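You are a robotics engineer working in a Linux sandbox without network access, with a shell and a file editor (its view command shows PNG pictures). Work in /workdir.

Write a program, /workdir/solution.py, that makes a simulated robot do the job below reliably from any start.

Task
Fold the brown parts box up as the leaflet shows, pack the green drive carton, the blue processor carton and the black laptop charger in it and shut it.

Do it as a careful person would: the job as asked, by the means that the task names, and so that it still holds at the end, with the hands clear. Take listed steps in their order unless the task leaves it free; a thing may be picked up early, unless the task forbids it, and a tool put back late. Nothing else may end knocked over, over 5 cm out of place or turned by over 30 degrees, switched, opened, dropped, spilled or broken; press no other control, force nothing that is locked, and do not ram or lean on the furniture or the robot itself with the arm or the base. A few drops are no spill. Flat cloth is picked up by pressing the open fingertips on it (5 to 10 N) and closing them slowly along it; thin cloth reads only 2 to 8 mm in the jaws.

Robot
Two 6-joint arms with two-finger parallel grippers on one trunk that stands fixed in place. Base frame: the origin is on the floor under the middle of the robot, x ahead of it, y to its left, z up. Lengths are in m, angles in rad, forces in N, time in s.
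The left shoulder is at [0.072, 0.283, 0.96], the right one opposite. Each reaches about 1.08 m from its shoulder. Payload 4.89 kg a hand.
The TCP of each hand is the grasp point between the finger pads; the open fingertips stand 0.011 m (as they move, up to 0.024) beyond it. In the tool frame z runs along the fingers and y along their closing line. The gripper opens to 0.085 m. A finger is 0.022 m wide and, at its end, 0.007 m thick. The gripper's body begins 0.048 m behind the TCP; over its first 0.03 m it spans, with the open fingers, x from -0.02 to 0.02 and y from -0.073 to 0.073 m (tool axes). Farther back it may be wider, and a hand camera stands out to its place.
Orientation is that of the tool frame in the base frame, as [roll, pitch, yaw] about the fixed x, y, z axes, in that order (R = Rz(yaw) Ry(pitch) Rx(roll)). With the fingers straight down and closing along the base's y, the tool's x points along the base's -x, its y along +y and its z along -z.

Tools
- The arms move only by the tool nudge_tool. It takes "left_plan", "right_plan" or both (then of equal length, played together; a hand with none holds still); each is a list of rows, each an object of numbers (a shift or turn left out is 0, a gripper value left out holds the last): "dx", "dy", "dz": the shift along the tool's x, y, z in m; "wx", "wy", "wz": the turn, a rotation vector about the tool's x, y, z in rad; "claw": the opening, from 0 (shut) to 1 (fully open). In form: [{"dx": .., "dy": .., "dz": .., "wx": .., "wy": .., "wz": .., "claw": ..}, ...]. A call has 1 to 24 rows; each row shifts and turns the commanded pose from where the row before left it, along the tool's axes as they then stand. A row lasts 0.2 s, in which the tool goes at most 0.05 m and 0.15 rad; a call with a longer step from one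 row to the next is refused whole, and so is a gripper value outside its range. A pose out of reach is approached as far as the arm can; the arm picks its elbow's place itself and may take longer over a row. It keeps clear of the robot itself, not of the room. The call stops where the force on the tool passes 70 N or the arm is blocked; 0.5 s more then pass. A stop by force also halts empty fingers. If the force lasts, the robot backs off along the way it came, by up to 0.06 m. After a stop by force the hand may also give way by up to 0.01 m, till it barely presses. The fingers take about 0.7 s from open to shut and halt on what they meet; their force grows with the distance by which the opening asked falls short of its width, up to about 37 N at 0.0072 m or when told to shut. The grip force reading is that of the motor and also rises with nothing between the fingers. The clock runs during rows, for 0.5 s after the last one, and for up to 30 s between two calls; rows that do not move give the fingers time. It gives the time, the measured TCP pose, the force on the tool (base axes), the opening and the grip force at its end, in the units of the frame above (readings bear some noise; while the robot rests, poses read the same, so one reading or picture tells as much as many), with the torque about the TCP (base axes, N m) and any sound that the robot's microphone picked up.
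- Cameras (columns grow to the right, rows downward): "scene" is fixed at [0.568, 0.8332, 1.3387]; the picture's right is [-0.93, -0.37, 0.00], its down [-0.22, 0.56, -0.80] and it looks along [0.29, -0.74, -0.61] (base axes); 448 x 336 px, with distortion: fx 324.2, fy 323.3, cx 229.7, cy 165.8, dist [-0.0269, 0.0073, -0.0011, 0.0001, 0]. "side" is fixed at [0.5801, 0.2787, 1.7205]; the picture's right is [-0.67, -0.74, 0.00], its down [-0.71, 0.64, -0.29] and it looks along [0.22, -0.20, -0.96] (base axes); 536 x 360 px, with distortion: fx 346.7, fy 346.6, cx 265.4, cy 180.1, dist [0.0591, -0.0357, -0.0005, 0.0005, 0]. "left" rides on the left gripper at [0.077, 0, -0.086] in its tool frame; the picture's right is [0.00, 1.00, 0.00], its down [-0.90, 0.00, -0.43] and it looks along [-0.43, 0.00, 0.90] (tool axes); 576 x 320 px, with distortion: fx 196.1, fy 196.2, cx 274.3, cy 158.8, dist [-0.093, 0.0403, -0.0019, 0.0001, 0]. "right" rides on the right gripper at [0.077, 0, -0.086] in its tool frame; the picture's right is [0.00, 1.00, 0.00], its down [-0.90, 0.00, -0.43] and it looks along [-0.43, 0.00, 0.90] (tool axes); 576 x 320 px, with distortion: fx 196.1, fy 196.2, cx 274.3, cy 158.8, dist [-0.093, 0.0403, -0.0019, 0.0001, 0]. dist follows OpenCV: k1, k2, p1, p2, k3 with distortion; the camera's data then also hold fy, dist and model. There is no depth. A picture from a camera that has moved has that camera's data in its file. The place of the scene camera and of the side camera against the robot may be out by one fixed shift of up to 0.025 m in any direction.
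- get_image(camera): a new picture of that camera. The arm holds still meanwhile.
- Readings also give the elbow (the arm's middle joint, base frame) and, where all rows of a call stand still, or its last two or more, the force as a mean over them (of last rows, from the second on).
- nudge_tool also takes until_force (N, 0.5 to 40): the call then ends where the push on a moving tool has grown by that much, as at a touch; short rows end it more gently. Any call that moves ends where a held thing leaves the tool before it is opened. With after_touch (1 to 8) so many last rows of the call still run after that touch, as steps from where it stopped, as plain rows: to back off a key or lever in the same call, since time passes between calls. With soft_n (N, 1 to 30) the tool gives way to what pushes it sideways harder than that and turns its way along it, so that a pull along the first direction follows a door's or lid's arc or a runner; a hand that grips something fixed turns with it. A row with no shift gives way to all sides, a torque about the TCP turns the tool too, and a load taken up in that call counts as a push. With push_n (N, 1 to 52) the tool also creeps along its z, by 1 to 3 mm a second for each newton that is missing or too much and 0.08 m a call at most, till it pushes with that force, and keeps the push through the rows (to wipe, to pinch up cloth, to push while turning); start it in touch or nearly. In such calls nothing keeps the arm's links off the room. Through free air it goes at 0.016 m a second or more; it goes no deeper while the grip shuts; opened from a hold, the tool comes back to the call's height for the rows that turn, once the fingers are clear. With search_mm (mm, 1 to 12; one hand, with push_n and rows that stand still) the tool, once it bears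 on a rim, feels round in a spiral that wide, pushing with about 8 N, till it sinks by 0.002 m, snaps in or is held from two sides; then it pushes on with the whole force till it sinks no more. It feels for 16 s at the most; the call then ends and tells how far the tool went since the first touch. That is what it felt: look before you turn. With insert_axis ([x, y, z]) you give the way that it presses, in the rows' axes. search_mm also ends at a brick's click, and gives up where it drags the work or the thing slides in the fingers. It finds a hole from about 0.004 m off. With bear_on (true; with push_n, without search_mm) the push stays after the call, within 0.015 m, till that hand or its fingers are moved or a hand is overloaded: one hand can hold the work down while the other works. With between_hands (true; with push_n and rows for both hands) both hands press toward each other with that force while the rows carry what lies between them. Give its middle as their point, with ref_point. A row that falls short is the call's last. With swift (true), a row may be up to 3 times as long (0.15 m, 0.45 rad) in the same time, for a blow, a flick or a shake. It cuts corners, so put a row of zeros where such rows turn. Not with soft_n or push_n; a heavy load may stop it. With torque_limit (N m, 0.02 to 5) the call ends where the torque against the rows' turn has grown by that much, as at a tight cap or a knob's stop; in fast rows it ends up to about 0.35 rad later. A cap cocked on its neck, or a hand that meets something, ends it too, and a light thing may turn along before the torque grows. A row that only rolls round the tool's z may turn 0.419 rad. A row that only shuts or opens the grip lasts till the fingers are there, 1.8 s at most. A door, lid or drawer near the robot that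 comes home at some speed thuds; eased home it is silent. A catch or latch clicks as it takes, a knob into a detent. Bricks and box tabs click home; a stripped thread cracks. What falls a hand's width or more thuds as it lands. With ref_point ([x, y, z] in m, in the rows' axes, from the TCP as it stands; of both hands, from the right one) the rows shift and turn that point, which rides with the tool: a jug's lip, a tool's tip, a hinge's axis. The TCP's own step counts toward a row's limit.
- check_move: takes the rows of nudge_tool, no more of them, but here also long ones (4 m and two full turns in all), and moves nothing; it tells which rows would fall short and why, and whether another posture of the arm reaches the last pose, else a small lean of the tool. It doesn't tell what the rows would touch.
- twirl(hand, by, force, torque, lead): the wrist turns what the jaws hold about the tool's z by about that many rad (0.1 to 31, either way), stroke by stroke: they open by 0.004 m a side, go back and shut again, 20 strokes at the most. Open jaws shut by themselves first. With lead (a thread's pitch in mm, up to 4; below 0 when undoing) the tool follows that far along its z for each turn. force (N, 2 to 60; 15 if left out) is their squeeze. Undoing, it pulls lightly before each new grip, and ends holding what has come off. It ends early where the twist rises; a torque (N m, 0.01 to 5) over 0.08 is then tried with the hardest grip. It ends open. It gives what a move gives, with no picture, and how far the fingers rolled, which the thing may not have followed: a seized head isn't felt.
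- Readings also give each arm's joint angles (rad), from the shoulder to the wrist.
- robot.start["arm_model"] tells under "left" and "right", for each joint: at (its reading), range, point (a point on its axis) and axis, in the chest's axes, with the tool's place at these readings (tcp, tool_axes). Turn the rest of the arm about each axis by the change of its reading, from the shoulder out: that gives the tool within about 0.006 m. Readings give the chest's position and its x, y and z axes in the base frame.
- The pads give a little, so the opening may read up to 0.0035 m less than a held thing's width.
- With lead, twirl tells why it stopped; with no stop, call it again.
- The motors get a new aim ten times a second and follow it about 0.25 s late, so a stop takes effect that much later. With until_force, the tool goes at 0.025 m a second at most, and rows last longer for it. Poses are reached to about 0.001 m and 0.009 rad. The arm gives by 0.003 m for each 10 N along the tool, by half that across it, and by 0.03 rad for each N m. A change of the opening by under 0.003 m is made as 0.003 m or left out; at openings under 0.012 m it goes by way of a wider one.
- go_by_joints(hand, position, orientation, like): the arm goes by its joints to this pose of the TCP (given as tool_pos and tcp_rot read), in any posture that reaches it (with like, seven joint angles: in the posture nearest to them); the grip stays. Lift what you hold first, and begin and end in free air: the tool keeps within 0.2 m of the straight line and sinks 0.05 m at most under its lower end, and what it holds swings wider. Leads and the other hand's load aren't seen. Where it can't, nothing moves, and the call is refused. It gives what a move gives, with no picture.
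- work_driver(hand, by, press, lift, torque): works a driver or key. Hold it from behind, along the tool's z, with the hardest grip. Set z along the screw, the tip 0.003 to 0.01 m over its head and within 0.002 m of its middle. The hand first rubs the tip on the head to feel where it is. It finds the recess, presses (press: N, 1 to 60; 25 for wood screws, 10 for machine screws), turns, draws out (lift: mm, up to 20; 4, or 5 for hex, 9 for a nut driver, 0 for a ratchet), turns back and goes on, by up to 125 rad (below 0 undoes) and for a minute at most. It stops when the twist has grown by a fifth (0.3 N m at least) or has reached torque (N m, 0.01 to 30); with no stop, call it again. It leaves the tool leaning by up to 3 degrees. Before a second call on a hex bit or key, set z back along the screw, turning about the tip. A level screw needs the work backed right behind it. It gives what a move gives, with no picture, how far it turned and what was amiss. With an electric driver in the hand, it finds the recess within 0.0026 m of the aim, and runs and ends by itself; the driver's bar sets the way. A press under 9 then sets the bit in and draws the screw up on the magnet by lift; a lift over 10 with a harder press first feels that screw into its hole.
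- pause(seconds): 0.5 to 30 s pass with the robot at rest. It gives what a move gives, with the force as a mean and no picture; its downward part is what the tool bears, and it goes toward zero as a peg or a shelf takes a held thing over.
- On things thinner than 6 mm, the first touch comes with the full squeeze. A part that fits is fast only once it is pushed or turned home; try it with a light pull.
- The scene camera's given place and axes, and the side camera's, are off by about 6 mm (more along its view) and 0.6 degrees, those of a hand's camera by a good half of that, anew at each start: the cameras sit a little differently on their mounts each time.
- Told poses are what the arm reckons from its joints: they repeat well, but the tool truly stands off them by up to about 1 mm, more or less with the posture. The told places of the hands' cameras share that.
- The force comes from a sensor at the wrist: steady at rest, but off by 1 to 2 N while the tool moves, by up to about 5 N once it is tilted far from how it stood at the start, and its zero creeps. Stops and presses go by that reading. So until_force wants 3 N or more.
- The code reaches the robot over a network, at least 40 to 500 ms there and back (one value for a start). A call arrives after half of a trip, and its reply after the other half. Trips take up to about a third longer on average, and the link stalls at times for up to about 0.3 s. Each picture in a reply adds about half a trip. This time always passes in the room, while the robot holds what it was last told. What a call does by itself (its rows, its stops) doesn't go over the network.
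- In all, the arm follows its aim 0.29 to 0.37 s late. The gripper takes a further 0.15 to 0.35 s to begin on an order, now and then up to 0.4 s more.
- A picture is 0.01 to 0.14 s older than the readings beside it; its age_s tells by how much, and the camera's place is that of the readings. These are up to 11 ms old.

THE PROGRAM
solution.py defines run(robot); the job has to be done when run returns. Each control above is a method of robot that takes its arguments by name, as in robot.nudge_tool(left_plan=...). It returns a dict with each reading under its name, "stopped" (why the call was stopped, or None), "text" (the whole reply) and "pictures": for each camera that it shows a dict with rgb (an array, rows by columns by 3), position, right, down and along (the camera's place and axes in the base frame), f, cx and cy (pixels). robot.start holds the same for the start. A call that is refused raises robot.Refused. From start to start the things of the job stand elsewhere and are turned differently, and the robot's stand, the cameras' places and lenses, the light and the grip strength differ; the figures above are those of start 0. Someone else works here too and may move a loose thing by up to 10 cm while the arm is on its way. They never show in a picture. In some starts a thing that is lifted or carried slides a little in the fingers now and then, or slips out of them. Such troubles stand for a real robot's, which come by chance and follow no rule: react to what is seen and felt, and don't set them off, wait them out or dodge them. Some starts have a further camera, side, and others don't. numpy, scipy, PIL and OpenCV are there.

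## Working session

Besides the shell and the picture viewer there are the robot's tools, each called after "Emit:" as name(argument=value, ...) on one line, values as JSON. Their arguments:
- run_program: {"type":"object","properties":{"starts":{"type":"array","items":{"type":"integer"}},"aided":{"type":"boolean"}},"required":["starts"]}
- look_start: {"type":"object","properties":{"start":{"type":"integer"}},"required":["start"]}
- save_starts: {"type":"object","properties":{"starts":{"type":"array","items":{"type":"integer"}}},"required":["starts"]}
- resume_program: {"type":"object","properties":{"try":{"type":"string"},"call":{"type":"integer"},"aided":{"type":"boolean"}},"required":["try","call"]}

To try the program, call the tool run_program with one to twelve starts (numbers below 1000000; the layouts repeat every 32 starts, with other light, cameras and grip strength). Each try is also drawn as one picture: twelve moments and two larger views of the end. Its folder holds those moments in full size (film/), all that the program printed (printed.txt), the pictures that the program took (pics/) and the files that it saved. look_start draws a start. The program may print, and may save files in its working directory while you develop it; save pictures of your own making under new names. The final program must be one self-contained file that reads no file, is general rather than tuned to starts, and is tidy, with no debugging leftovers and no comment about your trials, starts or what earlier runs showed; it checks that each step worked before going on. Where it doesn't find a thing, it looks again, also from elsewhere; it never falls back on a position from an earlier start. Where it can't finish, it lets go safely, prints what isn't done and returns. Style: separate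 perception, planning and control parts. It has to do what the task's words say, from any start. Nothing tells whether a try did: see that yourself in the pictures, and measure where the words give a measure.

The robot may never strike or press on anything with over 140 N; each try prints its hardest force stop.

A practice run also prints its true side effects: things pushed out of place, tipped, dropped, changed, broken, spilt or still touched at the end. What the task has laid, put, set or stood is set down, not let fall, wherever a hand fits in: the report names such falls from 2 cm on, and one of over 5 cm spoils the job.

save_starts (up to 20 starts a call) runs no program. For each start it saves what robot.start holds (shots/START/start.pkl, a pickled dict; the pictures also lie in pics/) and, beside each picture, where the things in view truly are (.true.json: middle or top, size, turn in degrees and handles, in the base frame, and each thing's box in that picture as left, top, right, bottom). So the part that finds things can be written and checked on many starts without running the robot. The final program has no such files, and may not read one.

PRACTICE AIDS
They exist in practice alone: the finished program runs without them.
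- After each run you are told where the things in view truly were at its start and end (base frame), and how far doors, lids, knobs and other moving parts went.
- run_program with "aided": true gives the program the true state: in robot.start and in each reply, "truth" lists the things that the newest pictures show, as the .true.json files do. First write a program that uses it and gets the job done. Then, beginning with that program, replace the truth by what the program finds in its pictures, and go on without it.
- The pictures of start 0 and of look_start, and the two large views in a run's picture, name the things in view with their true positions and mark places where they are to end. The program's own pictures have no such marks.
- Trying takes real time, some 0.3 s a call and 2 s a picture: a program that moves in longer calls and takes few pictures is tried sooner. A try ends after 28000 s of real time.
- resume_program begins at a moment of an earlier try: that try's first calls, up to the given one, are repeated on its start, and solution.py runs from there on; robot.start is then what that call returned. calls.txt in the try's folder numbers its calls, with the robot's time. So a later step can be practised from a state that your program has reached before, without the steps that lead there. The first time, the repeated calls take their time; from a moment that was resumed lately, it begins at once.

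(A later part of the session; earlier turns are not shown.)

```bash
cd /workdir && cat dev/src/4_*.py
```

```text
# ======================================================================================
# Control
# ======================================================================================

SIDES = ('left', 'right')
ROWS_A_CALL = 24
STIFFNESS = 2.5             # N per mm by which a pressing hand is commanded on


class Hands:
    """Moves the two hands through waypoints, and reads their forces and cameras."""

    def __init__(self, robot, arms):
        self.robot, self.arms, self.reply = robot, arms, robot.start
        self.aim = {side: self.pose(side) for side in SIDES}
        self.zero = {side: np.zeros(3) for side in SIDES}
        self.mounts = {side: np.zeros(6) for side in SIDES}
        self.bearing = {}
        self.clicks = 0

    def pose(self, side):
        return (1000 * np.array(self.reply[side + '_tool_pos']),
                Rotation.from_euler('xyz', self.reply[side + '_tcp_rot']).as_matrix())

    def gap(self, side):
        return float(np.clip(1000 * self.reply[side + '_finger_gap'], 0, FULL_GAP))

    def way(self, side, frame):
        """Where the hand is, as a waypoint."""
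        tcp, turn = self.pose(side)
        return Way(frame.local(tcp + tip_reach(self.gap(side)) * turn[:, 2]), frame.turn.T @ turn, self.gap(side))

    def force(self, side, frame):
        """The force on the hand since it last hovered."""
        return (np.array(self.reply[side + '_contact_force']) - self.zero[side]) @ frame.turn

    def look(self, side):
        picture = self.robot.get_image(camera=side)['pictures'][side]
        return View(picture, self.mounts[side], *self.pose(side), self.gap(side))

    def wait(self, seconds):
        self.take(self.robot.pause(seconds=seconds))

    def take(self, reply):
        self.reply = reply
        self.clicks += sum(line.count('click') for line in reply['text'].splitlines() if 'heard' in line)

    def move(self, frame, left=None, right=None, step=40.0, settle=0, carrying=False, **options):
        """Takes the hands through waypoints, by at most `step` a row. Tells whether a touch ended it."""
        paths = {side: [ways] if isinstance(ways, Way) else list(ways)
                 for side, ways in zip(SIDES, (left, right)) if ways is not None}
        self.bearing = {side: spot for side, spot in self.bearing.items() if side not in paths}
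        count = max(map(len, paths.values()))
        goals = [{side: (*tool_pose(frame, way), min((way.gap if way.asked is None else way.asked) / FULL_GAP, 1))
                  for side, way in zip(paths, (ways[min(i, len(ways) - 1)] for ways in paths.values()))}
                 for i in range(count)]
        goals += goals[-1:] * settle
        interruptions = 0
        while goals:
            goals = self.subdivide(goals, step)
            batch, goals = goals[:ROWS_A_CALL], goals[ROWS_A_CALL:]
            self.take(self.robot.nudge_tool(**{side + '_plan': self.rows(side, batch) for side in paths}, **options))
            stopped = self.reply['stopped']
            for side in paths:
                self.aim[side] = self.pose(side) if stopped else batch[-1][side][:2]
            short = [side for side in paths if any(f'{side} hand out of reach' in key for key in self.reply)]
            if short and not self.nearly_there(short, batch[-1]):
                raise Setback(f'the {short[0]} hand cannot reach there')
            if not stopped:
                continue
            if 'left the tool' in stopped and carrying:
                raise Setback('the thing slipped out of the fingers')
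            if 'left the tool' in stopped and interruptions < 4:
                row = re.search(r'row (\d+)', stopped)
                goals = batch[int(row.group(1)) - 1 if row else -1:] + goals
                interruptions += 1
            elif 'until_force' in options and 'as much as was asked' in stopped:
                return True
            else:
                raise Setback(stopped)
        return False

    def nearly_there(self, sides, goal):
        for side in sides:
            self.aim[side] = self.pose(side)
        return all(np.linalg.norm(self.aim[side][0] - goal[side][0]) < 6 for side in sides)

    def subdivide(self, goals, step):
        """Puts poses between the goals, so that each is one row from the last."""
        last, poses, stops = dict(self.aim), [], []
        for before, goal in zip([last] + goals, goals):
            if any(np.trace(before[side][1].T @ goal[side][1]) < 2 for side in goal):
                stops.append({side: self.arms[side].halfway(before[side], goal[side]) for side in goal})
            stops.append(goal)
        for goal in stops:
            shift = {side: goal[side][0] - last[side][0] for side in goal}
            twist = {side: Rotation.from_matrix(last[side][1].T @ goal[side][1]).as_rotvec() for side in goal}
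            count = int(np.ceil(max([1.0] + [np.linalg.norm(by) / step - 1e-6 for by in shift.values()]
                                    + [np.linalg.norm(by) / 0.14 - 1e-6 for by in twist.values()])))
            for share in np.arange(1, count + 1) / count:
                poses.append({side: (last[side][0] + share * shift[side],
                                     last[side][1] @ Rotation.from_rotvec(share * twist[side]).as_matrix(), goal[side][2])
                              for side in goal})
            last.update(goal)
        return poses

    def rows(self, side, poses):
        (tcp, turn), rows = self.aim[side], []
        for pose in poses:
            values = [*turn.T @ (pose[side][0] - tcp) / 1000,
                      *Rotation.from_matrix(turn.T @ pose[side][1]).as_rotvec(), pose[side][2]]
            rows.append({key: round(float(value), 7)
                         for key, value in zip(('dx', 'dy', 'dz', 'wx', 'wy', 'wz', 'claw'), values)})
            tcp, turn = pose[side][:2]
        return rows

    def hover(self, frame, left=None, right=None, step=40.0):
        """Goes to rest in free air; there the commanded pose and the force's zero are read anew."""
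        self.move(frame, left, right, step, settle=2)
        for side, ways in zip(SIDES, (left, right)):
            if ways is not None:
                self.aim[side] = self.pose(side)
                self.zero[side] = np.array(self.reply[side + '_contact_force'])

    def press(self, side, frame, way, direction, force, travel):
        """Shifts the hand from `way` along `direction` till it presses with `force`. Gives the shift."""
        shift = 0.0
        for _ in range(4):
            missing = force + self.force(side, frame) @ direction
            wanted = float(np.clip(shift + missing / STIFFNESS, -travel, travel))
            if abs(missing) < 0.7 + 0.1 * force or wanted == shift:
                break
            shift = wanted
            self.move(frame, **{side: way.moved(shift * direction)}, step=2)
        return shift

    def hold(self, side, frame, spot, turn, force):
        """Bears down on a spot with the shut fingers, and stays so while the other hand works."""
        if self.bearing.get(side) == spot and self.force(side, frame)[2] > 0.6 * force:
            return
        way = Way(np.array(spot, float), turn)
        self.rise(side, frame, way.tip[2] + 90)
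        self.move(frame, **{side: way.moved(100 * UP)})
        self.hover(frame, **{side: way.moved(15 * UP)}, step=15)
        self.move(frame, **{side: way}, step=8)
        eased = [way.moved(-by * X) for by in (0, 0, 0, 0, 0, 1.3, 2.7, 4, 4, 4, 4)]
        self.move(frame, **{side: eased}, push_n=force, bear_on=True, insert_axis=[float(v) for v in turn.T @ -UP])
        if self.force(side, frame)[2] < 0.6 * force or abs(self.way(side, frame).tip[2] - way.tip[2] + 3) > 9:
            raise Setback("the hand doesn't bear on the box")
        self.bearing[side] = spot

    def rise(self, side, frame, height, opening=None):
        """Goes straight up to this height, if the hand is lower."""
        way = self.way(side, frame).asking(opening)
        if way.tip[2] < height - 12:
            self.aim[side] = self.pose(side)
            bears = side in self.bearing
            self.hover(frame, **{side: way.at_height(height + 16 * bears)}, step=10 if bears else 40)

    def draw_out(self, side, frame):
        """Draws a low, slanting hand back, as it may be under something."""
        way = self.way(side, frame)
        if way.turn[2, 2] > -0.7 and way.tip[2] < 100 and way.turn[0, 2] > 0.6:
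            self.aim[side] = self.pose(side)
            self.move(frame, **{side: way.moved(-50 * X)}, step=10)

    def release(self, side, frame):
        """Opens fingers that grip something by a little."""
        if self.gap(side) > 2 and self.reply[side + '_finger_force'] > 3:
            self.aim[side] = self.pose(side)
            self.move(frame, **{side: self.way(side, frame).asking(self.gap(side) + 12)}, settle=3)
```

```bash
cd /workdir && sed -n 1,290p dev/src/5_*.py
```

```text
# ======================================================================================
# The job
# ======================================================================================

TRIES = 3
SAFE_HEIGHT = 125.0
LOOKOUTS = {'left': Way([0, 200, 220], attitude(-90), FULL_GAP), 'right': Way([0, -110, 200], attitude(90), FULL_GAP)}
BENCH_LOOKOUTS = [Way([x, y, 240], attitude(yaw), FULL_GAP)
                  for x, y, yaw in ((130, 110, 90), (90, 150, 0), (130, 260, 90), (150, 190, 45))]
TRAY_LOOKOUTS = [Way([x, y, 230], attitude(yaw), FULL_GAP) for x, y, yaw in ((20, -20, 0), (20, 40, 90), (60, -90, 0))]
PARKED = {'left': Way([0, 340, 220], attitude(-90)), 'right': Way([-10, -280, 220], attitude(90))}


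class Job:
    def __init__(self, robot):
        chest = np.array(robot.start['chest position'])
        self.arms = {side: Arm(robot.start['arm_model'][side], chest) for side in SIDES}
        self.hands = Hands(robot, self.arms)
        self.bench = self.box = self.clearance = self.packing_place = None
        self.bends, self.things, self.packed = {}, {}, []

    def steps(self):
        return [
            ('find the flat box', self.survey),
            ("slide it to the bench's edge", self.slide_blank),
            ('fold up the near side wall', partial(self.fold_side, 'near side', NEAR)),
            ('fold up the far side wall', partial(self.fold_side, 'far side', FAR)),
            ('fold in the far back ear', partial(self.fold_ear, 'far back ear', FAR, 1)),
            ('fold in the near back ear', partial(self.fold_ear, 'near back ear', NEAR, 1)),
            ('fold in the far front ear', partial(self.fold_ear, 'far front ear', FAR, -1)),
            ('fold in the near front ear', partial(self.fold_ear, 'near front ear', NEAR, -1)),
            ('raise the front wall', self.raise_front),
            ('roll the front wall over the ears', self.roll_front),
            ("lock the front wall's tabs", self.lock_front),
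            ('draw the tray toward the things', self.shift_tray),
            ('raise the back wall', self.raise_back),
            ("fold the lid's near wing", partial(self.fold_lid_edge, wing_crease('near wing', NEAR), 160)),
            ("fold the lid's far wing", partial(self.fold_lid_edge, wing_crease('far wing', FAR), 160)),
            ("fold the lid's flap", partial(self.fold_lid_edge, flap_crease(), 185)),
            ('set the tray level again', self.level_tray),
            *[(f'pack the {thing.name}', partial(self.pack, thing)) for thing in THINGS],
            ('push the box fully onto the bench', self.push_in),
            ('shut the lid', self.shut),
        ]

    def attempt(self, step):
        for number in range(TRIES):
            try:
                if number and self.bends:
                    self.inspect(*SIDES)
                return step()
            except Setback as setback:
                if number == TRIES - 1:
                    raise
                print(f'Trying again, as {setback}.')
                self.let_go()

    def let_go(self):
        """Eases the grips and lifts the hands clear."""
        frame = self.box or Frame(0.0, 0.0, BENCH_HEIGHT, 0.0)
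        for side in SIDES:
            with suppress(Setback):
                self.hands.release(side, frame)
                self.hands.draw_out(side, frame)
                self.hands.rise(side, frame, SAFE_HEIGHT)

    # ---- Looking ----

    def look_from(self, frame, **ways):
        self.hands.hover(frame, **ways)
        return [self.hands.look(side) for side in ways]

    def survey(self):
        level = Frame(0.0, 0.0, BENCH_HEIGHT, 0.0)
        wide = []
        for x, y, z in ((640, 90, 290), (560, 30, 340), (660, 170, 360)):
            wide = self.look_from(level, left=Way([x, y + 240, z], attitude(), FULL_GAP),
                                  right=Way([x, y - 240, z], attitude(), FULL_GAP))
            with suppress(Setback):
                self.bench = find_bench(wide, BENCH_HEIGHT)
                self.box = find_blank(wide, self.bench).frame
                break
        else:
            raise Setback("the bench and the flat box aren't in view")
        close = self.look_from(self.bench, left=Way([170, 560, 240], attitude(-90), FULL_GAP),
                               right=Way([130, 100, 240], attitude(90), FULL_GAP))
        self.box = calibrate([(self.box, wide), (find_blank(close, self.bench).frame, close)], self.hands.mounts)[-1]
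        self.bench = fit_bench(wide + close, self.bench)
        self.spot_things(wide + close)
        self.clearance = Clearance(wide + close, self.bench, self.box, self.things)
        self.packing_place = packing_place(self.clearance, self.bench)

    def refind_blank(self, views):
        """Tells by how far the flat blank is off where it was thought to be."""
        fit = fit_box(views, self.box, {})
        if support(fit) < 0.6:
            fit = find_blank(views, self.bench)
        error, self.box = self.box.place_of(fit.frame), fit.frame
        return np.linalg.norm(error)

    def inspect(self, *sides, bent=None):
        """Finds the box's place anew, and checks that the hinges in `bent` are bent at least about so."""
        bent = bent or {}
        for side in sides:
            self.hands.rise(side, self.box, 170 if 'back' in self.bends else SAFE_HEIGHT)
        views = self.look_from(self.box, **{side: LOOKOUTS[side] for side in sides})
        fit = find_box(views, self.box, {**self.bends, **bent})
        self.box = fit.frame
        for name, bend in bent.items():
            if not looks_bent(views, self.box, {**fit.bends, name: bend}, name):
                raise Setback(f"the {name} hasn't stayed folded")
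        self.bends.update(bent, **{name: fit.bends[name] for name in ('floor', 'back', 'lid') if name in fit.bends})

    def spot_things(self, views):
        """Notes the things that these views show on the bench, and gives them."""
        seen = {thing: find_thing(views, thing, self.bench, (0, 460), (0, 700))
                for thing in THINGS if thing not in self.packed}
        seen = {thing: frame for thing, frame in seen.items() if frame and not (self.bends and in_tray(self.box, frame))}
        self.things.update(seen)
        return seen

    def search_bench(self, thing):
        for way in BENCH_LOOKOUTS:
            self.hands.rise('right', self.bench, 200)
            if thing in self.spot_things(self.look_from(self.bench, right=way)):
                return True
        return False

    def search_tray(self, thing, area, x_span=(-90, 90), y_span=(-75, 75)):
        for way in TRAY_LOOKOUTS:
            self.hands.rise('right', self.bench, 200)
            seen = find_thing(self.look_from(self.box, right=way), thing, area, x_span, y_span)
            if seen and in_tray(self.box, seen):
                self.things[thing] = seen
                return True
        return False

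    def locate(self, thing):
        searches = [self.search_bench, partial(self.search_tray, area=self.box.child(0, 0, z=CARD))]
        if thing in self.things and in_tray(self.box, self.things[thing]):
            searches.reverse()
        if not any(search(thing) for search in searches):
            raise Setback(f"the {thing.name} isn't in view")

    def still_there(self, thing, frame, way):
        """Looks at the thing from a waypoint over it, and corrects its place. Tells whether that was near."""
        last = self.things[thing]
        for aside in (0, -55):
            views = self.look_from(frame, right=way.moved(aside * way.turn[:, 0] + abs(aside) / 2 * UP))
            seen = find_thing(views, thing, last, (-140, 140), (-140, 140))
            if seen:
                self.things[thing] = seen
                x, y, yaw = last.place_of(seen)
                return np.hypot(x, y) < 8 and abs(wrap(yaw, thing.period)) < 10
        self.locate(thing)
        return False

    # ---- Sliding the blank ----

    def slide_blank(self):
        goal = folding_place(self.clearance, self.bench)
        for _ in range(14):
            start = self.bench.place_of(self.box)
            x, y, yaw = self.bench.child(*goal).place_of(self.box)
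            if abs(x) < 6 and abs(y) < 12 and abs(yaw) < 4 and abs(x + 160 * np.radians(yaw)) < 8:
                break
            stops = plan_slide(self.clearance, start, goal)
            self.drag(stops[:max(2, np.argmax(np.append(abs(stops[:, 2] - start[2]) > 42, True)))])
        else:
            raise Setback("the blank doesn't follow the fingers")
        self.inspect(*SIDES)

    def drag(self, stops):
        """Presses two fingertips on the blank and takes it through the stops."""
        hands, bench = self.hands, self.bench
        paths = plan_drag(self.arms, bench, stops)

        def at(index, z, gap=0.0):
            return {side: path[index].at_height(z)._replace(gap=gap) for side, path in paths.items()}

        if self.refind_blank(self.look_from(bench, **at(0, 110, FULL_GAP))) > 12:
            return
        hands.hover(bench, **at(0, 60))
        hands.hover(bench, **at(0, 40))
        if not hands.move(bench, **at(0, -15), step=5, until_force=4):
            raise Setback("the fingers don't find the blank")
        hands.move(bench, **at(0, -2), step=3)
        if min(hands.force(side, bench)[2] for side in SIDES) < 5:
            raise Setback("the fingers don't bear on the blank")
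        felt = hands.way('left', bench).tip[2] - CARD
        hands.move(bench, **{side: [way.at_height(felt - 2) for way in path] for side, path in paths.items()}, step=6)
        hands.move(bench, **at(-1, 30), step=10)
        self.box = bench.child(*stops[-1], z=felt)
        self.bench = bench.child(0, 0, z=felt)
        self.refind_blank(self.look_from(bench, **at(-1, 150, FULL_GAP)))

    # ---- Folding ----

    def bite(self, crease, z, force):
        """Sets the left fingertip against a flat panel's edge.

        Gives the crease as felt and the depth of the bite, which is None if the panel stands up already.
        """
        hands, box = self.hands, self.box
        first = crease.at_edge(0, 5, z)
        hands.move(box, left=[crease.beside(z + 1.5), crease.at_edge(0, 0, z + 1), first], step=3)
        depth = 5 + hands.press('left', box, first, -crease.out, force, 9)
        if hands.force('left', box) @ crease.out < 0.4 * force:
            return crease, None
        felt = (hands.way('left', box).tip - crease.at_edge(0, 0, z).tip) @ crease.out
        return crease._replace(hinge=crease.hinge + felt * crease.out), depth + felt

    def prise(self, crease):
        """On the bench there is no getting under an edge, so friction lifts the panel till it keeps a set."""
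        hands, box = self.hands, self.box
        for force in (16, 18, 21):
            felt, depth = self.bite(crease, -2.5, force)
            if depth is None:
                return crease, None
            hands.move(box, left=[felt.at_edge(angle, depth + angle / 25, -2.5 * max(1 - angle / 20, 0))
                                  for angle in np.linspace(0, 38, 7)[1:]])
            lifted = hands.force('left', box) @ crease.out > 4
            hands.move(box, left=[felt.beside(25).moved(3 * crease.out), felt.beside(1.5)])
            if lifted:
                return felt, depth
        raise Setback(f'the {crease.name} slips off the fingertip')

    def bend(self, crease):
        """The left fingertip bends a flat panel over, while the right hand holds the box down."""
        hands, box, out = self.hands, self.box, crease.out
        overhangs = out[0] < 0
        hands.rise('left', box, 100)
        hands.hover(box, left=[crease.beside(100), crease.beside(-10 if overhangs else 5)])
        if overhangs:
            start, low = 0, -10
            crease, depth = self.bite(crease, low - 1, 12)
        else:
            start, low = 12, 1 - crease.length * np.sin(np.radians(12))
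            crease, depth = self.prise(crease)
            hands.move(box, left=crease.at_edge(start, 5, low - 1), step=4)
        hands.move(box, left=[crease.at_edge(angle, 5, low) for angle in np.linspace(start, 65, 12)])
        if depth is not None and hands.force('left', box) @ out < 1.5:
            raise Setback(f'the {crease.name} slipped off the fingertip')
        aim = crease.over + 3
        hands.move(box, left=[crease.on_face(angle) for angle in np.linspace(80, aim, 10)], step=6)
        for _ in range(3):
            missing = crease.over - crease.bend_at(hands.way('left', box).tip)
            if missing < 1:
                break
            aim += 1.6 * missing
            hands.move(box, left=crease.on_face(aim), step=3)
        hands.wait(15)
        clear = crease.on_face(85).moved(22 * out)
        hands.move(box, left=[crease.on_face(angle) for angle in (125, 105, 85)] + [clear, clear.moved(45 * UP)], step=12)
        self.inspect('left', bent={crease.name: crease.rest})

    def hold_floor(self, side):
        if side == 'right':
            self.hands.hold('right', self.box, (0, -50, 7), attitude(0, 30, -90), 45)
        else:
            self.hands.hold('left', self.box, (-10, 35, 7), attitude(0, 30, 90), 35)

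    def hold_tray(self):
        self.hands.hold('right', self.box, (0, -5, 8), attitude(90, 22, -90), 35)

    def fold_side(self, name, side):
        self.hold_floor('right')
        self.bend(side_crease(name, side))

    def fold_ear(self, name, side, end):
        """Sweeps the ear round and pinches it against its side wall, from where it springs back square."""
        hands = self.hands
        if end > 0:
            hand, turn, pinch = 'left', attitude(-90), 12
            self.hold_floor('right')
        else:
            hand, turn, pinch = 'right', attitude(90, 10, -110), 15
            if 'right' in hands.bearing:
                self.inspect('right')
            self.hold_floor('left')
        inward, outward = ear_ways(side, end, turn)
        hands.hover(self.box, **{hand: [inward[0].at_height(SAFE_HEIGHT), inward[0]]})
        hands.move(self.box, **{hand: inward}, step=12, settle=1)
        hands.move(self.box, **{hand: inward[-1].asking(pinch)}, settle=4)
        hands.move(self.box, **{hand: [inward[-1]] * 3 + outward}, step=12)
        self.inspect(hand, bent={name: 88})

    def raise_front(self):
```

```bash
cd /workdir && sed -n 290,600p dev/src/5_*.py; cat dev/kin.py dev/build.py dev/spy.py
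```

```text
    def raise_front(self):
        """The level right hand takes the front wall's overhanging end and swings it up."""
        hands, box = self.hands, self.box
        self.hold_floor('left')
        tipping = [Way([-70, -166, 130], attitude(), 25), Way([-90, -166, 130], about(Y, -45) @ attitude(-45), 25),
                   Way([-125, -166, 70], LEVEL, 25)]
        hands.hover(box, right=tipping + [front_grip(0, 0, 25, -120)])
        hands.move(box, right=front_grip(0, 0, 25), step=10)
        hands.move(box, right=front_grip(0, 0, 5.5), settle=4)
        hands.move(box, right=[front_grip(front, 4, 5.5) for front in np.linspace(0, 90, 14)[1:]]
                   + [front_grip(90, top, 5.5) for top in np.linspace(4, 40, 6)[1:]])
        hands.wait(5)
        hands.move(box, right=[front_grip(90 - 40 * share, 40 - 22 * share, 5.5) for share in np.linspace(0, 1, 8)[1:]])
        hands.move(box, right=[front_grip(50, 18, 24)] * 6 + [front_grip(50, 18, 24, -135)], step=15)
        hands.hover(box, right=[Way([-135, -150, 150], about(Y, -60) @ attitude()), Way([0, -175, 150], attitude())])
        self.inspect('right', bent={'front': 51, 'top': 13})

    def roll_front(self):
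        hands, box = self.hands, self.box
        self.hold_floor('left')
        inward, outward = roll_ways()
        hands.hover(box, right=[inward[0].at_height(160), inward[0]])
        hands.move(box, right=inward, step=9)
        if hands.force('right', box)[2] < 3:
            raise Setback("the front wall doesn't bear against the fingertip")
        hands.wait(5)
        hands.move(box, right=outward, step=12)
        self.inspect('right', bent={'front': 52, 'top': 57, 'inner': 10})

    def lock_front(self):
        """The fingers close on both layers of the front wall like pliers, and rock till the tabs click in."""
        hands, box = self.hands, self.box
        self.hold_floor('left')
        wide, clicks = pliers_way(-23), hands.clicks
        hands.hover(box, right=[wide.moved([0, -70, 100]), wide.moved([0, -70, 55])])
        hands.move(box, right=[wide.moved([0, -65, 0]), wide.moved([0, -35, 3])], step=10)
        hands.move(box, right=[wide.moved([0, -15, 2]), wide], step=6, settle=2)
        for slopes in ((-23, 0), (0, 25), (25, 50), (50, 70)):
            hands.move(box, right=[pliers_way(slope) for slope in np.linspace(*slopes, 5)[1:]], settle=1)
        hands.move(box, right=front_pinch(-12).moved(2 * Y).asking(28), settle=2)
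        hands.move(box, right=front_pinch(-12), settle=4)
        for stroke in range(16):
            hands.move(box, right=front_pinch((-6, 0, 6, 0)[stroke % 4], 20 - stroke / 4), settle=3)
            if hands.clicks >= clicks + 2:
                break
        hands.move(box, right=front_pinch(), settle=1)
        hands.move(box, right=front_pinch().asking(30), settle=3)
        hands.move(box, right=front_pinch(z=120).asking(30), step=15)
        if hands.clicks < clicks + 2:
            raise Setback("the tabs haven't clicked in")
        self.bends.update(top=80, inner=99)
        self.inspect('right', bent={'front': 90})

    def pinch_front(self, side, way):
        self.hands.hover(self.box, **{side: way.drawn_back(88).asking(35)})
        self.hands.move(self.box, **{side: way.asking(35)}, step=15)
        self.hands.move(self.box, **{side: way}, settle=3)
        if not 6 < self.hands.gap(side) < 14:
            raise Setback("the front wall isn't between the fingers")

    def unpinch_front(self, side, way):
        self.hands.move(self.box, **{side: way.asking(30)}, settle=3)
        self.hands.move(self.box, **{side: way.drawn_back(88).asking(30)}, step=20)

    def shift_tray(self):
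        if self.hands.bearing:
            self.inspect(*self.hands.bearing)
        goal = self.bench.child(*self.packing_place)
        if np.any(abs(goal.place_of(self.box)) > (6, 20, 4)):
            way = front_pinch(z=22).moved(-Y)
            self.pinch_front('right', way)
            self.hands.move(goal, right=way, step=6, settle=2)
            self.box = goal
            self.unpinch_front('right', way)
            self.inspect(*SIDES)
        if np.any(abs(goal.place_of(self.box)) > (8, 25, 6)):
            raise Setback("the tray didn't follow the fingers")

    def raise_back(self):
        """A slanting fingertip hooks under the back wall's overhanging end and swings it up."""
        self.shift_tray()
        hands, box = self.hands, self.box
        self.hold_tray()
        outside = back_hook(0).moved([-35, 0, -4])
        hands.hover(box, left=[outside.at_height(130), outside])
        if hands.move(box, left=[back_hook(0).moved(-4 * UP)] + [back_hook(angle) for angle in np.linspace(0, 84, 14)],
                      step=5, until_force=25):
            raise Setback('the back wall jams')
        hands.wait(5)
        hands.move(box, left=[back_hook(angle) for angle in np.linspace(84, 20, 8)[1:]])
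        hands.move(box, left=back_hook(20).moved(-70 * X), step=15)
        self.inspect('left', bent={'back': 35})

    def fold_lid_edge(self, crease, hold_y):
        """The right fingertip presses the lid flat on the bench; the empty tray tips up meanwhile."""
        self.hands.hold('right', self.box, (0, hold_y, 7), attitude(0, 30, -90), 45)
        self.bend(crease)

    def level_tray(self):
        """Takes the tray by its front wall and lowers it, if it has stayed tipped."""
        self.inspect(*SIDES)
        if self.bends['floor'] > 5:
            ways = [tipped(front_pinch(z=30).moved(-Y), tilt) for tilt in np.linspace(self.bends['floor'], 0, 12)]
            self.hands.hover(self.box, left=Way([0, 100, 220], attitude()), right=PARKED['right'])
            self.pinch_front('left', ways[0])
            self.hands.move(self.box, left=ways)
            self.unpinch_front('left', ways[-1])
            self.hands.rise('left', self.box, 200)
            self.inspect(*SIDES)
        if self.bends['floor'] > 5:
            raise Setback('the tray is still tipped')

    # ---- Packing ----

    def obstacles(self, thing):
        return ([(frame, other.corners) for other, frame in self.things.items() if other is not thing]
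                + [(self.box, corners) for corners in TRAY_OBSTACLES])

    def pack(self, thing):
        self.hands.hover(self.box, left=PARKED['left'])
        self.locate(thing)
        for _ in range(8):
            if lies_inside(thing, self.box, self.things[thing]):
                self.packed.append(thing)
                return
            grasp = plan_grasp(self.arms['right'], self.bench, thing, self.things[thing], self.obstacles(thing))
            if grasp is None:
                self.fetch(thing)
            elif self.still_there(thing, grasp.frame, Way(np.array([0, 0, 85]), attitude(), grasp.gap)):
                self.transfer(thing, grasp)
        raise Setback(f'the {thing.name} cannot be had')

    def fetch(self, thing):
        """Draws the thing to where it can be grasped, with a fingertip on its top."""
        hands, bench = self.hands, self.bench
        plan = plan_fetch(self.arms['right'], bench, self.box, thing, self.things[thing], self.obstacles(thing))
        if plan is None:
            raise Setback(f'the {thing.name} is hemmed in')
        goal, turn = plan

        def over(frame, z):
            return Way(np.append(bench.local(frame.origin)[:2], thing.height + z), turn)

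        hands.move(bench, right=Way(np.array([140, 150, 170]), turn))
        if not self.still_there(thing, bench, over(self.things[thing], 70)):
            return
        hands.hover(bench, right=[over(self.things[thing], z) for z in (70, 30)])
        touched = hands.move(bench, right=over(self.things[thing], -8), step=5, until_force=3)
        way = hands.way('right', bench)
        if touched and way.tip[2] < thing.height + 14:
            way = way.moved(hands.press('right', bench, way, -UP, 7, 6) * -UP)
            hands.move(bench, right=over(goal, 0).at_height(way.tip[2]), step=8)
        hands.rise('right', bench, 100)
        hands.move(bench, right=Way(np.array([140, 150, 170]), turn))
        self.locate(thing)

    def transfer(self, thing, grasp):
        """Takes the thing to its berth in the tray. If it doesn't go in, it is put back."""
        frame = self.things[thing]
        source = frame.child(0, 0, round(frame.place_of(grasp.frame)[2] / 90) * 90)
        berth = self.box.child(*thing.berth, 90, CARD)
        self.grip(thing, source, grasp.gap)
        try:
            self.carry(thing, source, self.box.child(20, -60, 90), berth)
            self.set_down(thing, berth)
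        except Setback:
            if self.holds(thing):
                self.hands.rise('right', self.bench, CARRY_HEIGHT + 25, holding(thing).asked)
                self.carry(thing, source)
                self.set_down(thing, source)
            raise
        self.things[thing] = berth.child(0, 0, -thing.grip_yaw)
        if not self.search_tray(thing, berth, (-24, 24), (-24, 24)):
            self.search_bench(thing)

    def holds(self, thing):
        return thing.grip - thing.squeeze + 0.9 < self.hands.gap('right') < thing.grip + 2.5

    def grip(self, thing, spot, gap):
        hands, way = self.hands, holding(thing).asking(gap)
        hands.hover(spot, right=[way.at_height(85), way.at_height(65)])
        if hands.move(spot, right=way, step=5, until_force=4):
            raise Setback(f'the fingers met something beside the {thing.name}')
        hands.move(spot, right=holding(thing), settle=4)
        if not self.holds(thing):
            raise Setback(f"the {thing.name} isn't square between the fingers")

    def carry(self, thing, *spots):
        """Takes the held thing over these spots, one after the other."""
        ways = [holding(thing)._replace(tip=self.bench.local(spot.origin), turn=attitude(spot.yaw - self.bench.yaw))
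                .at_height(thing.grip_height + CARRY_HEIGHT) for spot in spots]
        self.hands.move(self.bench, right=ways, step=25, carrying=True)
        self.hands.hover(self.bench, right=ways[-1])
        if not self.holds(thing):
            raise Setback(f'the {thing.name} has left the fingers')

    def set_down(self, thing, spot):
        hands, way = self.hands, holding(thing)
        hands.move(spot, right=way.at_height(1), step=5, until_force=3, carrying=True)
        way = way.at_height(hands.way('right', spot).tip[2])
        if way.tip[2] > thing.grip_height + 13:
            raise Setback(f"the {thing.name} doesn't go down")
        hands.move(spot, right=way.asking(thing.grip + 7), settle=3)
        hands.move(spot, right=way.at_height(95).asking(thing.grip + 7), step=15)

    # ---- Shutting ----

    def push_in(self):
        """Both open fingertips push the near side wall till the box no longer hangs over the edge."""
        hands, bench = self.hands, self.bench
        x, y, _ = bench.place_of(self.box)
        way = Way(np.array([-HALF_WIDTH - CARD / 2 - FLANK, 0, 14]), attitude(), FULL_GAP)
        outside = way.moved(-14 * X)
        hands.hover(self.box, right=[outside.at_height(SAFE_HEIGHT), outside.at_height(70)])
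        hands.move(self.box, right=outside, step=15)
        goal = bench.child(max(x, HALF_WIDTH + 14), y)
        hands.move(goal, right=way, step=5, settle=1)
        self.box = goal
        hands.move(goal, right=[outside, outside.at_height(SAFE_HEIGHT)], step=20)
        self.inspect(*SIDES)
        if bench.place_of(self.box)[0] < HALF_WIDTH + 4:
            raise Setback("the box didn't follow the fingers")

    def shut(self):
        """The left finger swings the lid over; the right one first steadies the box and then tucks the flap in."""
        hands, box = self.hands, self.box
        swing, lower, tuck, home = shutting_ways()
        hands.hold('right', box, (0, -83, 54), attitude(90, 30, -90), 20)
        behind = swing[0].moved(25 * Y)
        hands.hover(box, left=[behind.at_height(220), behind])
        self.bends.update(back=55, lid=25)
        if hands.move(box, left=swing, step=8, until_force=9):
            raise Setback("the lid's wings catch on the walls")
        aside = hands.way('right', box).moved([0, -25, 16])
        hands.aim['right'] = hands.pose('right')
        hands.hover(box, right=[aside.moved(25 * Y), aside, tuck[0].moved(-28 * Y)], step=8)
        hands.move(box, right=tuck[0], step=5)
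        if hands.move(box, left=lower, right=tuck, step=4, until_force=12):
            raise Setback("the lid's flap catches on the front wall")
        hands.move(box, right=[aside, aside.moved([0, -20, 60])], step=12)
        hands.move(box, left=home, step=4)
        hands.press('left', box, home[-1], -UP, 8, 12)
        if hands.force('left', box)[2] < 4 or hands.way('left', box).tip[2] > home[-1].tip[2] + 4:
            raise Setback("the lid doesn't go down")
        hands.wait(15)
        hands.move(box, left=home[-1].moved(8 * UP), step=1.5)
        self.bends.update(back=88, lid=91)
        self.inspect(*SIDES)
        if self.bends['back'] + self.bends['lid'] < 173:
            raise Setback("the lid has sprung open again")


def run(robot):
    job = Job(robot)
    steps = job.steps()
    for number, (_, step) in enumerate(steps):
        try:
            job.attempt(step)
        except (Setback, robot.Refused) as setback:
            job.let_go()
            print(f'Stopped, as {setback}. Not done: ' + '; '.join(title for title, _ in steps[number:]) + '.')
            return
    print('The box is folded, packed and shut.')
exec(open('dev/off.py').read())
import pickle
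S=pickle.load(open('/workdir/shots/0/start.pkl','rb')); CH=np.array(S['chest position'])
ARMS={h:Arm(S['arm_model'][h],CH) for h in SIDES}
def fk(h,q):
    m=S['arm_model'][h]; p=np.array(m['tcp']); R=np.array(m['tool_axes']).T
    for i in range(6,-1,-1):
        r=Rotation.from_rotvec(np.array(m['axis'][i])*(q[i]-m['at'][i])).as_matrix(); p=r@(p-m['point'][i])+m['point'][i]; R=r@R
    return 1000*(p+CH),R
"""build.py final | build.py UNTIL [RUN K] [lenient] [tries=N]"""
import sys,glob,json
src=''.join(open(f).read() for f in sorted(glob.glob('/workdir/dev/src/*.py')))
a=sys.argv[1:]
if a[0]!='final':
    exp='exp' in a; a=[x for x in a if x!='exp']; len_='lenient' in a; tr=[x for x in a if x.startswith('tries=')]; a=[x for x in a if x!='lenient' and x not in tr]; res=None
    if len(a)>1:
        d=glob.glob('/workdir/runs/%s*'%a[1])[0]; res=json.load(open(d+'/states.json'))[a[2]]; print('resume',d.split('/')[-1],'call',res['n'])
    src+=open('/workdir/dev/spy.py').read()+'UNTIL=%s; LENIENT=%s; RESUME=%r\n'%(a[0],len_,res)+('TRIES=%s\n'%tr[0][6:] if tr else '')
if a[0]!='final' and exp: src+=open('/workdir/dev/exp.py').read()
compile(src,'s','exec'); open('/workdir/solution.py','w').write(src)


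# ======== DEV ONLY ========
import sys, json, time, traceback
ABBR={'left side':'Ls','right side':'Rs','left front ear':'Lfe','right front ear':'Rfe','left back ear':'Lbe','right back ear':'Rbe','front wall':'fw','wall top':'wt','inner wall':'iw','back wall':'bw','lid':'lid','lid flap':'flap','left lid wing':'Lw','right lid wing':'Rw'}
def LOG(*a):
    with open('log.txt','a') as o: print(*a,file=o)
def V(v,n=1): return '['+' '.join('%.*f'%(n,a) for a in v)+']'
class Spy:
    def __init__(s,robot,n0=0):
        s.robot=robot; s.start=robot.start; s.Refused=robot.Refused; s.n=n0; s.T={}; s.last={}; s.job=None; s.see(robot.start); s.clock=0
    def see(s,r):
        s.now={t['name'].replace('brown parts box ',''):t for t in r.get('truth',[])}; s.T.update(s.now)
    def where(s):
        f=sys._getframe(2)
        while f and not (f.f_locals.get('self') is s.job and s.job is not None): f=f.f_back
        return '%s:%d'%(f.f_code.co_name,f.f_lineno-JOB0) if f else ''
    def ch(s,k,v,tol):
        v=np.array(v,float)
        if k in s.last and np.all(np.abs(v-s.last[k])<tol): return False
        s.last[k]=v; return True
    def __getattr__(s,name):
        def call(**kw):
            r=getattr(s.robot,name)(**kw); s.n+=1; s.see(r); out=[]
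            B=s.job.box or Frame(0,0,740.,0)
            if 'left_tool_pos' in r:
                s.clock=r['clock']
                for h in SIDES:
                    g=r[h+'_finger_gap']*1e3; R=Rotation.from_euler('xyz',r[h+'_tcp_rot']).as_matrix()
                    tip=B.local(1000*np.array(r[h+'_tool_pos'])+R[:,2]*tip_reach(min(max(g,0),85))); F=(np.array(r[h+'_contact_force'])-s.job.hands.zero[h])@B.turn
                    if s.ch(h,list(tip)+list(F/2)+[g],1.5 if h+'_plan' in kw else 4): out.append(h[0].upper()+V(tip)+(V(F) if np.linalg.norm(F)>1.2 else '')+('g%.1f'%g if g>.5 else '')+('/%.0fN'%r[h+'_finger_force'] if g>.5 and r[h+'_finger_force']>3 else ''))
            out+=['%s=%.0f'%(v,s.now[k]['now']) for k,v in ABBR.items() if k in s.now and s.ch(k,[s.now[k]['now']],1.5)]
            b=s.now.get('brown parts box')
            if b is not None:
                v=list(B.local(np.array(b['centre'])*1000))+[wrap(b['yaw']-B.yaw),b['tilt']]
                if s.ch('box',v,1.3): out.append('box'+V(v,0))
            for t in THINGS:
                b=s.now.get(t.name)
                if b is not None and s.ch(t.name,list(np.array(b['centre'])*1000)+[b['yaw'],b['tilt']],3): out.append(t.colour+V(list(B.local(np.array(b['centre'])*1000))+[wrap(b['yaw']-B.yaw),b['tilt']],0))
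            extra=[l[:150] for l in r['text'].split('\n') if not l.startswith(('left_','right_','chest','left joints','right joints','clock','taken','hardest press','stops so far','left mean','right mean'))] if name!='get_image' else [kw['camera']+' pic']
            if out or (extra and name!='get_image') or name=='pause': LOG('#%d %s'%(s.n,s.where()),' '.join(out),' '.join(extra).replace('the force on the tool changed by as much as was asked; the commanded pose now l','touch ')[:90])
            return r
        return call
JOB0=Job.__init__.__code__.co_firstlineno
def state_of(job):
    return dict(bench=list(job.bench or []),box=list(job.box or []),bends=dict(job.bends),mounts={k:list(v) for k,v in job.hands.mounts.items()},pp=list(job.packing_place) if job.packing_place is not None else None,packed={t.colour:list(f) for t,f in job.things.items()},bearing=job.hands.bearing,zero={k:list(v) for k,v in job.hands.zero.items()})
def restore(job,st):
    job.bench=Frame(*st['bench']); job.box=Frame(*st['box']); job.bends=st['bends']; job.bends.update({k:v for k,v in {'top':80,'inner':99}.items() if st['k']>10}); job.bends.update({k:88 for k in job.bends if 'ear' in k}); job.packing_place=np.array(st['pp'])
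    for k,v in st['mounts'].items(): job.hands.mounts[k][:]=v
    job.packed=[t for i,t in enumerate(THINGS) if st['k']>17+i]
    job.things={t:Frame(*st['packed'][t.colour]) for t in THINGS if t.colour in st['packed']}
    job.hands.bearing={k:tuple(v) for k,v in st['bearing'].items()}; job.hands.zero={k:np.array(v) for k,v in st['zero'].items()}
_looks=looks_bent; _fit=fit_box; _cal=calibrate; _look=Hands.look
def looks_bent(views,frame,bends,name):
    sc=np.array([card_cover(views,frame,{**bends,name:a}) for a in np.arange(bends[name]+15,-8,-15)]); ok=_looks(views,frame,bends,name)
    LOG('   looks',name,'%.0f'%bends[name],'OK' if ok else 'NO',V(sc-sc[:3].max(),0)); return ok or LENIENT
def fit_box(views,frame,bends,loose=()):
    t=time.process_time(); f=_fit(views,frame,bends,loose); b=SPY.T.get('brown parts box')
    LOG('   fit moved',V(frame.place_of(f.frame)),'true',V(f.frame.place_of(Frame(b['centre'][0]*1e3,b['centre'][1]*1e3,740,b['yaw']))) if b else '','sup %.2f'%support(f),' '.join('%s=%.0f'%(''.join(w[0] for w in k.split()) if ' ' in k else k,v) for k,v in f.bends.items() if k in loose),'%.1fs'%(time.process_time()-t))
    FITS.append(dict(n=SPY.n,views=[v.n for v in views],frame=list(frame),bends=dict(bends),mounts=[list(v.mount) for v in views],truth={k:(t.get('now'),t.get('centre'),t.get('yaw')) for k,t in SPY.T.items()}))
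    json.dump(FITS,open('fits.json','w'))
    return f
def calibrate(groups,mounts):
    t=time.process_time(); fr=_cal(groups,mounts); b=SPY.T.get('brown parts box')
    LOG('   calib',*[V(list(m[:3])+list(np.degrees(m[3:])),2) for m in mounts.values()],'true',V(fr[-1].place_of(Frame(b['centre'][0]*1e3,b['centre'][1]*1e3,740,b['yaw']))) if b else '','%.1fs'%(time.process_time()-t)); return fr
def look(self,side):
    v=_look(self,side); v.n=SPY.n; LOOKS[SPY.n]=dict(side=side,tcp=list(self.pose(side)[0]),turn=self.pose(side)[1].tolist(),gap=self.gap(side),mount=list(v.mount),box=list(SPY.job.box or []),bench=list(SPY.job.bench or []),truth={t.colour:[*SPY.T[t.name]['centre'],SPY.T[t.name]['yaw'],SPY.T[t.name]['tilt']] for t in THINGS if t.name in SPY.T}); json.dump(LOOKS,open('looks.json','w')); return v
Hands.look=look
_find=find_thing; _fitt=fit_thing; QS=[]
def fit_thing(*a):
    r=_fitt(*a); QS.append(r[0]); return r
def find_thing(views,thing,area,xs,ys):
    QS.clear(); t=time.process_time(); f=_find(views,thing,area,xs,ys); b=SPY.T.get(thing.name); e=''
    if f and b: e=f.place_of(Frame(b['centre'][0]*1e3,b['centre'][1]*1e3,740,b['yaw'])); e[2]=wrap(e[2],thing.period); e=V(e)
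    LOG('   find',thing.colour,'q',V(QS,2),e if f else 'NONE'); return f
find_thing=find_thing
FITS=[]; LOOKS={}
_print=print
def print(*a,**k):
    _print(*a,**k)
    if not k: LOG('!!',*a)
def run(robot):
    global SPY
    SPY=spy=Spy(robot,RESUME['n'] if RESUME else 0); job=spy.job=Job(spy); steps=job.steps(); states={}
    if RESUME: restore(job,RESUME)
    for k,(title,step) in enumerate(steps):
        if k<(RESUME['k'] if RESUME else 0): continue
        states[k]=dict(state_of(job),n=spy.n,k=k); json.dump(states,open('states.json','w'))
        if k>=UNTIL: break
        LOG('== %d %s (t=%.0f) bench %s box %s'%(k,title,spy.clock,V(job.bench or []),V(job.box or [])))
        try: job.attempt(step)
        except (Setback,robot.Refused) as e:
            print('STOPPED at',k,title,':',e); job.let_go(); return
        except Exception:
            LOG(traceback.format_exc()); raise
    LOG('== end t=%.0f'%spy.clock,' '.join('%s=%.0f'%(v,spy.T[k]['now']) for k,v in ABBR.items() if k in spy.T))
```

```bash
cd /workdir && sed -n 178,222p runs/037_start1/log.txt | cut -c1-230; echo ------; sed -n 180,194p runs/037_start0/log.txt | cut -c1-230; echo -----; sed -n 92,104p runs/037_start13/log.txt | cut -c1-230
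```

```text
   fit moved [0.1 1.1 -0.6] true [-0.4 -1.1 -0.0] sup 0.96 ns=92 fs=91 front=86 0.3s
== 12 raise the back wall (t=394) bench [578.4 -118.7 740.2 -0.4] box [638.4 200.1 740.2 -1.0]
#162 hold_tray:249 R[-0.4 -4.7 107.7][1.3 -1.3 -0.2] 
#163 hold_tray:249 R[-0.6 -5.2 22.7][0.7 -1.1 -0.5] 
#164 hold_tray:249 R[-0.0 -4.7 7.8] 
#165 hold_tray:249 R[0.4 -4.5 6.4][1.4 -3.4 36.6] 
#166 raise_back:357 L[-114.5 114.1 -28.4][0.2 0.8 1.8] 
#167 raise_back:358 L[-78.9 95.0 25.1][-1.0 3.7 -1.3] bw=86 
#168 raise_back:361  
#169 raise_back:362 L[-79.3 117.0 -12.2] bw=39 
#170 raise_back:363 L[-141.0 116.9 -11.1][0.7 0.7 -0.7] left hand out of reach, approached as far as the arm can: row 5 (row 5: the arm would meet
!! Trying again, as the left hand cannot reach there.
#171 let_go:49  left hand out of reach, approached as far as the arm can: row 1 (row 1: the arm would meet
#172 let_go:50 R[-1.1 -3.2 119.6] box[-2 -0 1 -0 0] 
#173 inspect:90 L[-141.1 117.0 124.4] 
#174 look_from:55 L[0.7 200.0 220.3][-1.2 -1.4 -1.6]g85.1 R[-0.2 -110.7 200.0][-0.8 0.6 1.1]g84.8 
   fit moved [-2.7 -0.4 0.2] true [0.3 0.3 -0.2] sup 0.54 ns=93 fs=90 front=87 0.3s
   fit moved [2.3 12.6 0.2] true [0.2 0.3 -0.2] sup 0.53 ns=92 fs=90 front=87 0.3s
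#177 hold_tray:249 R[-0.2 -5.1 108.1] box[0 0 1 -0 0] 
#178 hold_tray:249 R[0.1 -4.9 22.8] 
#179 hold_tray:249 R[0.3 -4.8 8.5] 
#180 hold_tray:249 R[0.3 -4.8 6.3][1.5 -2.9 35.0] 
#181 raise_back:357 L[-114.5 114.1 -27.8][0.8 1.9 1.9] 
#182 raise_back:358 L[-79.5 95.1 23.6][0.1 3.2 -1.9] bw=86 
#183 raise_back:361  
#184 raise_back:362 L[-79.4 117.0 -12.3] bw=40 
#185 raise_back:363 L[-138.1 116.9 -12.4] left hand out of reach, approached as far as the arm can: row 5 (row 5: the arm would meet
!! Trying again, as the left hand cannot reach there.
#186 let_go:49  left hand out of reach, approached as far as the arm can: row 1 (row 1: the arm would meet
#187 let_go:50 R[-2.3 -3.6 121.4] box[-2 0 1 -0 0] 
#188 inspect:90 L[-137.9 117.2 125.0] 
#189 look_from:55 L[0.6 199.8 220.1][-1.4 -2.1 -0.7]g85.1 R[0.5 -110.2 200.0][-0.4 1.3 1.0]g85.1 
   fit moved [-1.7 0.0 -0.9] true [-0.1 0.2 0.7] sup 0.47 ns=92 fs=91 front=87 0.3s
   fit moved [2.8 18.1 0.8] true [-0.1 0.2 0.8] sup 0.48 ns=92 fs=91 front=87 0.4s
#192 hold_tray:249 R[-0.6 -4.6 108.0][0.5 -0.9 -0.8] box[-0 0 1 1 0] 
#193 hold_tray:249 R[-1.0 -5.0 22.9][0.7 -1.1 0.1] 
#194 hold_tray:249 R[-0.1 -4.7 7.8] 
#195 hold_tray:249 R[0.3 -4.9 6.2][0.5 -4.3 35.5] 
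#196 raise_back:357 L[-115.0 115.5 -27.9][1.5 2.2 1.6] 
#197 raise_back:358 L[-79.4 94.9 23.2][-0.5 4.0 -1.6] bw=85 
#198 raise_back:361  
#199 raise_back:362 L[-79.7 116.9 -12.8] bw=40 
#200 raise_back:363 L[-135.2 116.6 -13.6] left hand out of reach, approached as far as the arm can: row 5 (row 5: the arm would meet
!! STOPPED at 12 raise the back wall : the left hand cannot reach there
#201 let_go:49  left hand out of reach, approached as far as the arm can: row 1 (row 1: the arm would meet
------
   fit moved [0.2 1.5 0.2] true [-1.7 -1.4 -0.2] sup 0.95 ns=91 fs=93 front=90 0.3s
== 12 raise the back wall (t=392) bench [580.9 -218.9 739.9 -0.1] box [639.7 110.4 739.9 0.2]
#161 hold_tray:249 R[-0.6 -4.5 108.3][-0.9 -1.6 -0.9] box[-2 -1 2 -0 0] 
#162 hold_tray:249 R[-0.6 -4.4 23.0][-1.5 -1.1 -0.7] 
#163 hold_tray:249 R[-0.2 -5.4 7.6] 
#164 hold_tray:249 R[-0.0 -5.2 6.6][-1.6 -3.1 36.4] 
#165 raise_back:357 L[-114.8 113.6 -28.5][1.5 -0.1 0.1] 
#166 raise_back:358 L[-79.2 95.4 25.3][0.0 3.1 -1.6] bw=86 
#167 raise_back:361  
#168 raise_back:362 L[-79.2 116.9 -11.3] bw=39 
#169 raise_back:363 L[-146.1 116.4 -12.0] left hand out of reach, approached as far as the arm can: row 5 (row 5: the arm would meet
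#170 inspect:90 L[-146.0 116.4 -8.6] left hand out of reach, approached as far as the arm can: row 1 (row 1: the arm would meet
!! Trying again, as the left hand cannot reach there.
#171 let_go:49  left hand out of reach, approached as far as the arm can: row 1 (row 1: the arm would meet
#172 let_go:50 R[-0.9 -4.3 122.6] 
-----
   fit moved [0.5 -0.3 0.0] true [0.6 -0.1 0.1] sup 0.98 ns=87 fs=88 0.1s
   looks near back ear 88 OK [0 0 0 -3 -6 -7 -121 -338]
== 6 fold in the far front ear (t=209) bench [629.6 -170.5 739.8 -0.1] box [690.4 221.1 739.8 0.9]
#91 inspect:90 R[-1.5 -49.8 115.8][0.0 0.1 -1.2] box[-1 -1 2 0 0] 
#92 look_from:55 R[0.1 -109.1 199.9]g84.9 
   fit moved [-1.7 -1.3 -0.2] true [0.3 0.2 0.3] sup 0.72 ns=86 fs=88 0.1s
#94 hold_floor:246 L[-8.4 34.8 107.0] box[0 0 2 0 0] 
#95 hold_floor:246 L[-8.8 34.3 21.3] 
#96 hold_floor:246 L[-10.7 35.0 7.9] 
#97 hold_floor:246 L[-10.7 35.2 3.1][-0.2 -2.3 36.4] 
#98 fold_ear:267 R[157.9 -118.1 129.1]g41.8 right hand out of reach, approached as far as the arm can: row 5 (row 5: joint 3 at its en
!! Trying again, as the right hand cannot reach there.
#99 let_go:50 L[-13.2 34.0 125.8] box[-3 0 2 0 0] 
```

```bash
cd /workdir && ls runs/037_start1 && grep -n "out of reach" runs/037_start1/calls.txt | head -5 | cut -c1-700; sed -n 168,172p runs/037_start1/calls.txt | cut -c1-600; grep -rh "the arm would meet" runs/*/calls.txt | cut -c1-400 | head -3
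```

```text
calls.txt
film
film.png
fits.json
log.txt
looks.json
pics
printed.txt
solution.py
states.json
168 418.8 s pause
169 420.9 s nudge_tool
170 422.7 s nudge_tool
171 423.7 s nudge_tool
172 427.6 s nudge_tool
```

```bash
cd /workdir && cat dev/exp.py | head -30; grep -rh "would meet" runs/*/printed.txt runs/*/log.txt | sed 's/.*would meet/would meet/' | sort | uniq -c | head
```

```text
def T(job,tag,t=0.6):
    job.hands.wait(t)
    b=SPY.T; LOG('   >>',tag,'z %.1f'%job.hands.way('left',job.box).tip[2],'F',V(job.hands.force('left',job.box),2),'R',V(job.hands.force('right',job.box),2),' '.join('%s=%.1f'%(ABBR[k],b[k]['now']) for k in ('back wall','lid','lid flap','left lid wing','right lid wing','left back ear','front wall')),'tot %.1f'%(b['back wall']['now']+b['lid']['now']))
def wing_crease(name, side):
    return Crease(name, side * LID_HALF_WIDTH * X + 230 * Y, side * X, TUCK, attitude(), 148, 33, 88)
def flap_crease():
    return Crease('flap', FLAP_HINGE * Y, Y, TUCK, attitude(-90), 136, 33, 82)
def flap_push(lid, flap, radius=33, lean=30):
    point = folded('flap', {'back': 90, 'lid': lid, 'flap': flap}, (FLAP_HINGE + radius) * Y)
    return Way(point - FLANK * spoke(Y, lean), attitude(90, lean, -90))
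def shut(self):
    hands, box = self.hands, self.box
    hands.hold('right', box, (0, -83, 54), attitude(90, 30, -90), 20)
    sweep = [lid_push(*stop) for stop in SHUTTING_SWEEP]
    behind = sweep[0].moved(25 * Y)
    hands.hover(box, left=[behind.at_height(220), behind])
    hands.move(box, left=sweep[:8], step=8)
    for w in [lid_push(90,40,90,22)]+sweep[8:9]+[lid_push(90,50,95,19)]+sweep[9:11]:
        if hands.move(box, left=w, step=8, until_force=15): LOG('touch'); T(self,'caught'); return
        T(self,'sweep')
    hands.aim['right']=hands.pose('right')
    hands.hover(box, right=[Way(np.array([0,-85,60]),attitude(90,30,-90)),Way(np.array([0,-105,62]),attitude(90,30,-90)),flap_push(62,82).moved(-14*Y)],step=8); T(self,'free')
    for f in (86,92,100):
        hands.move(box,right=flap_push(62,f),step=4); T(self,'flap%d'%f)
    for (l,r),f,fr in (((69,112),103,33),((75,118),100,30),((81,122),93,16)):
        hands.move(box,left=lid_push(90,l,r,15),right=flap_push(l,f,fr),step=4); T(self,'tuck%d'%l)
    hands.hover(box,right=Way(np.array([0,-110,70]),attitude(90,30,-90)),step=8); T(self,'off')
    for w in sweep[-2:]:
        hands.move(box,left=w,step=4); T(self,'sweep')
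    hands.press('left', box, sweep[-1], -UP, 8, 12); T(self,'pressed')
     10 would meet
      1 would meet the rob
      2 would meet the robot
```

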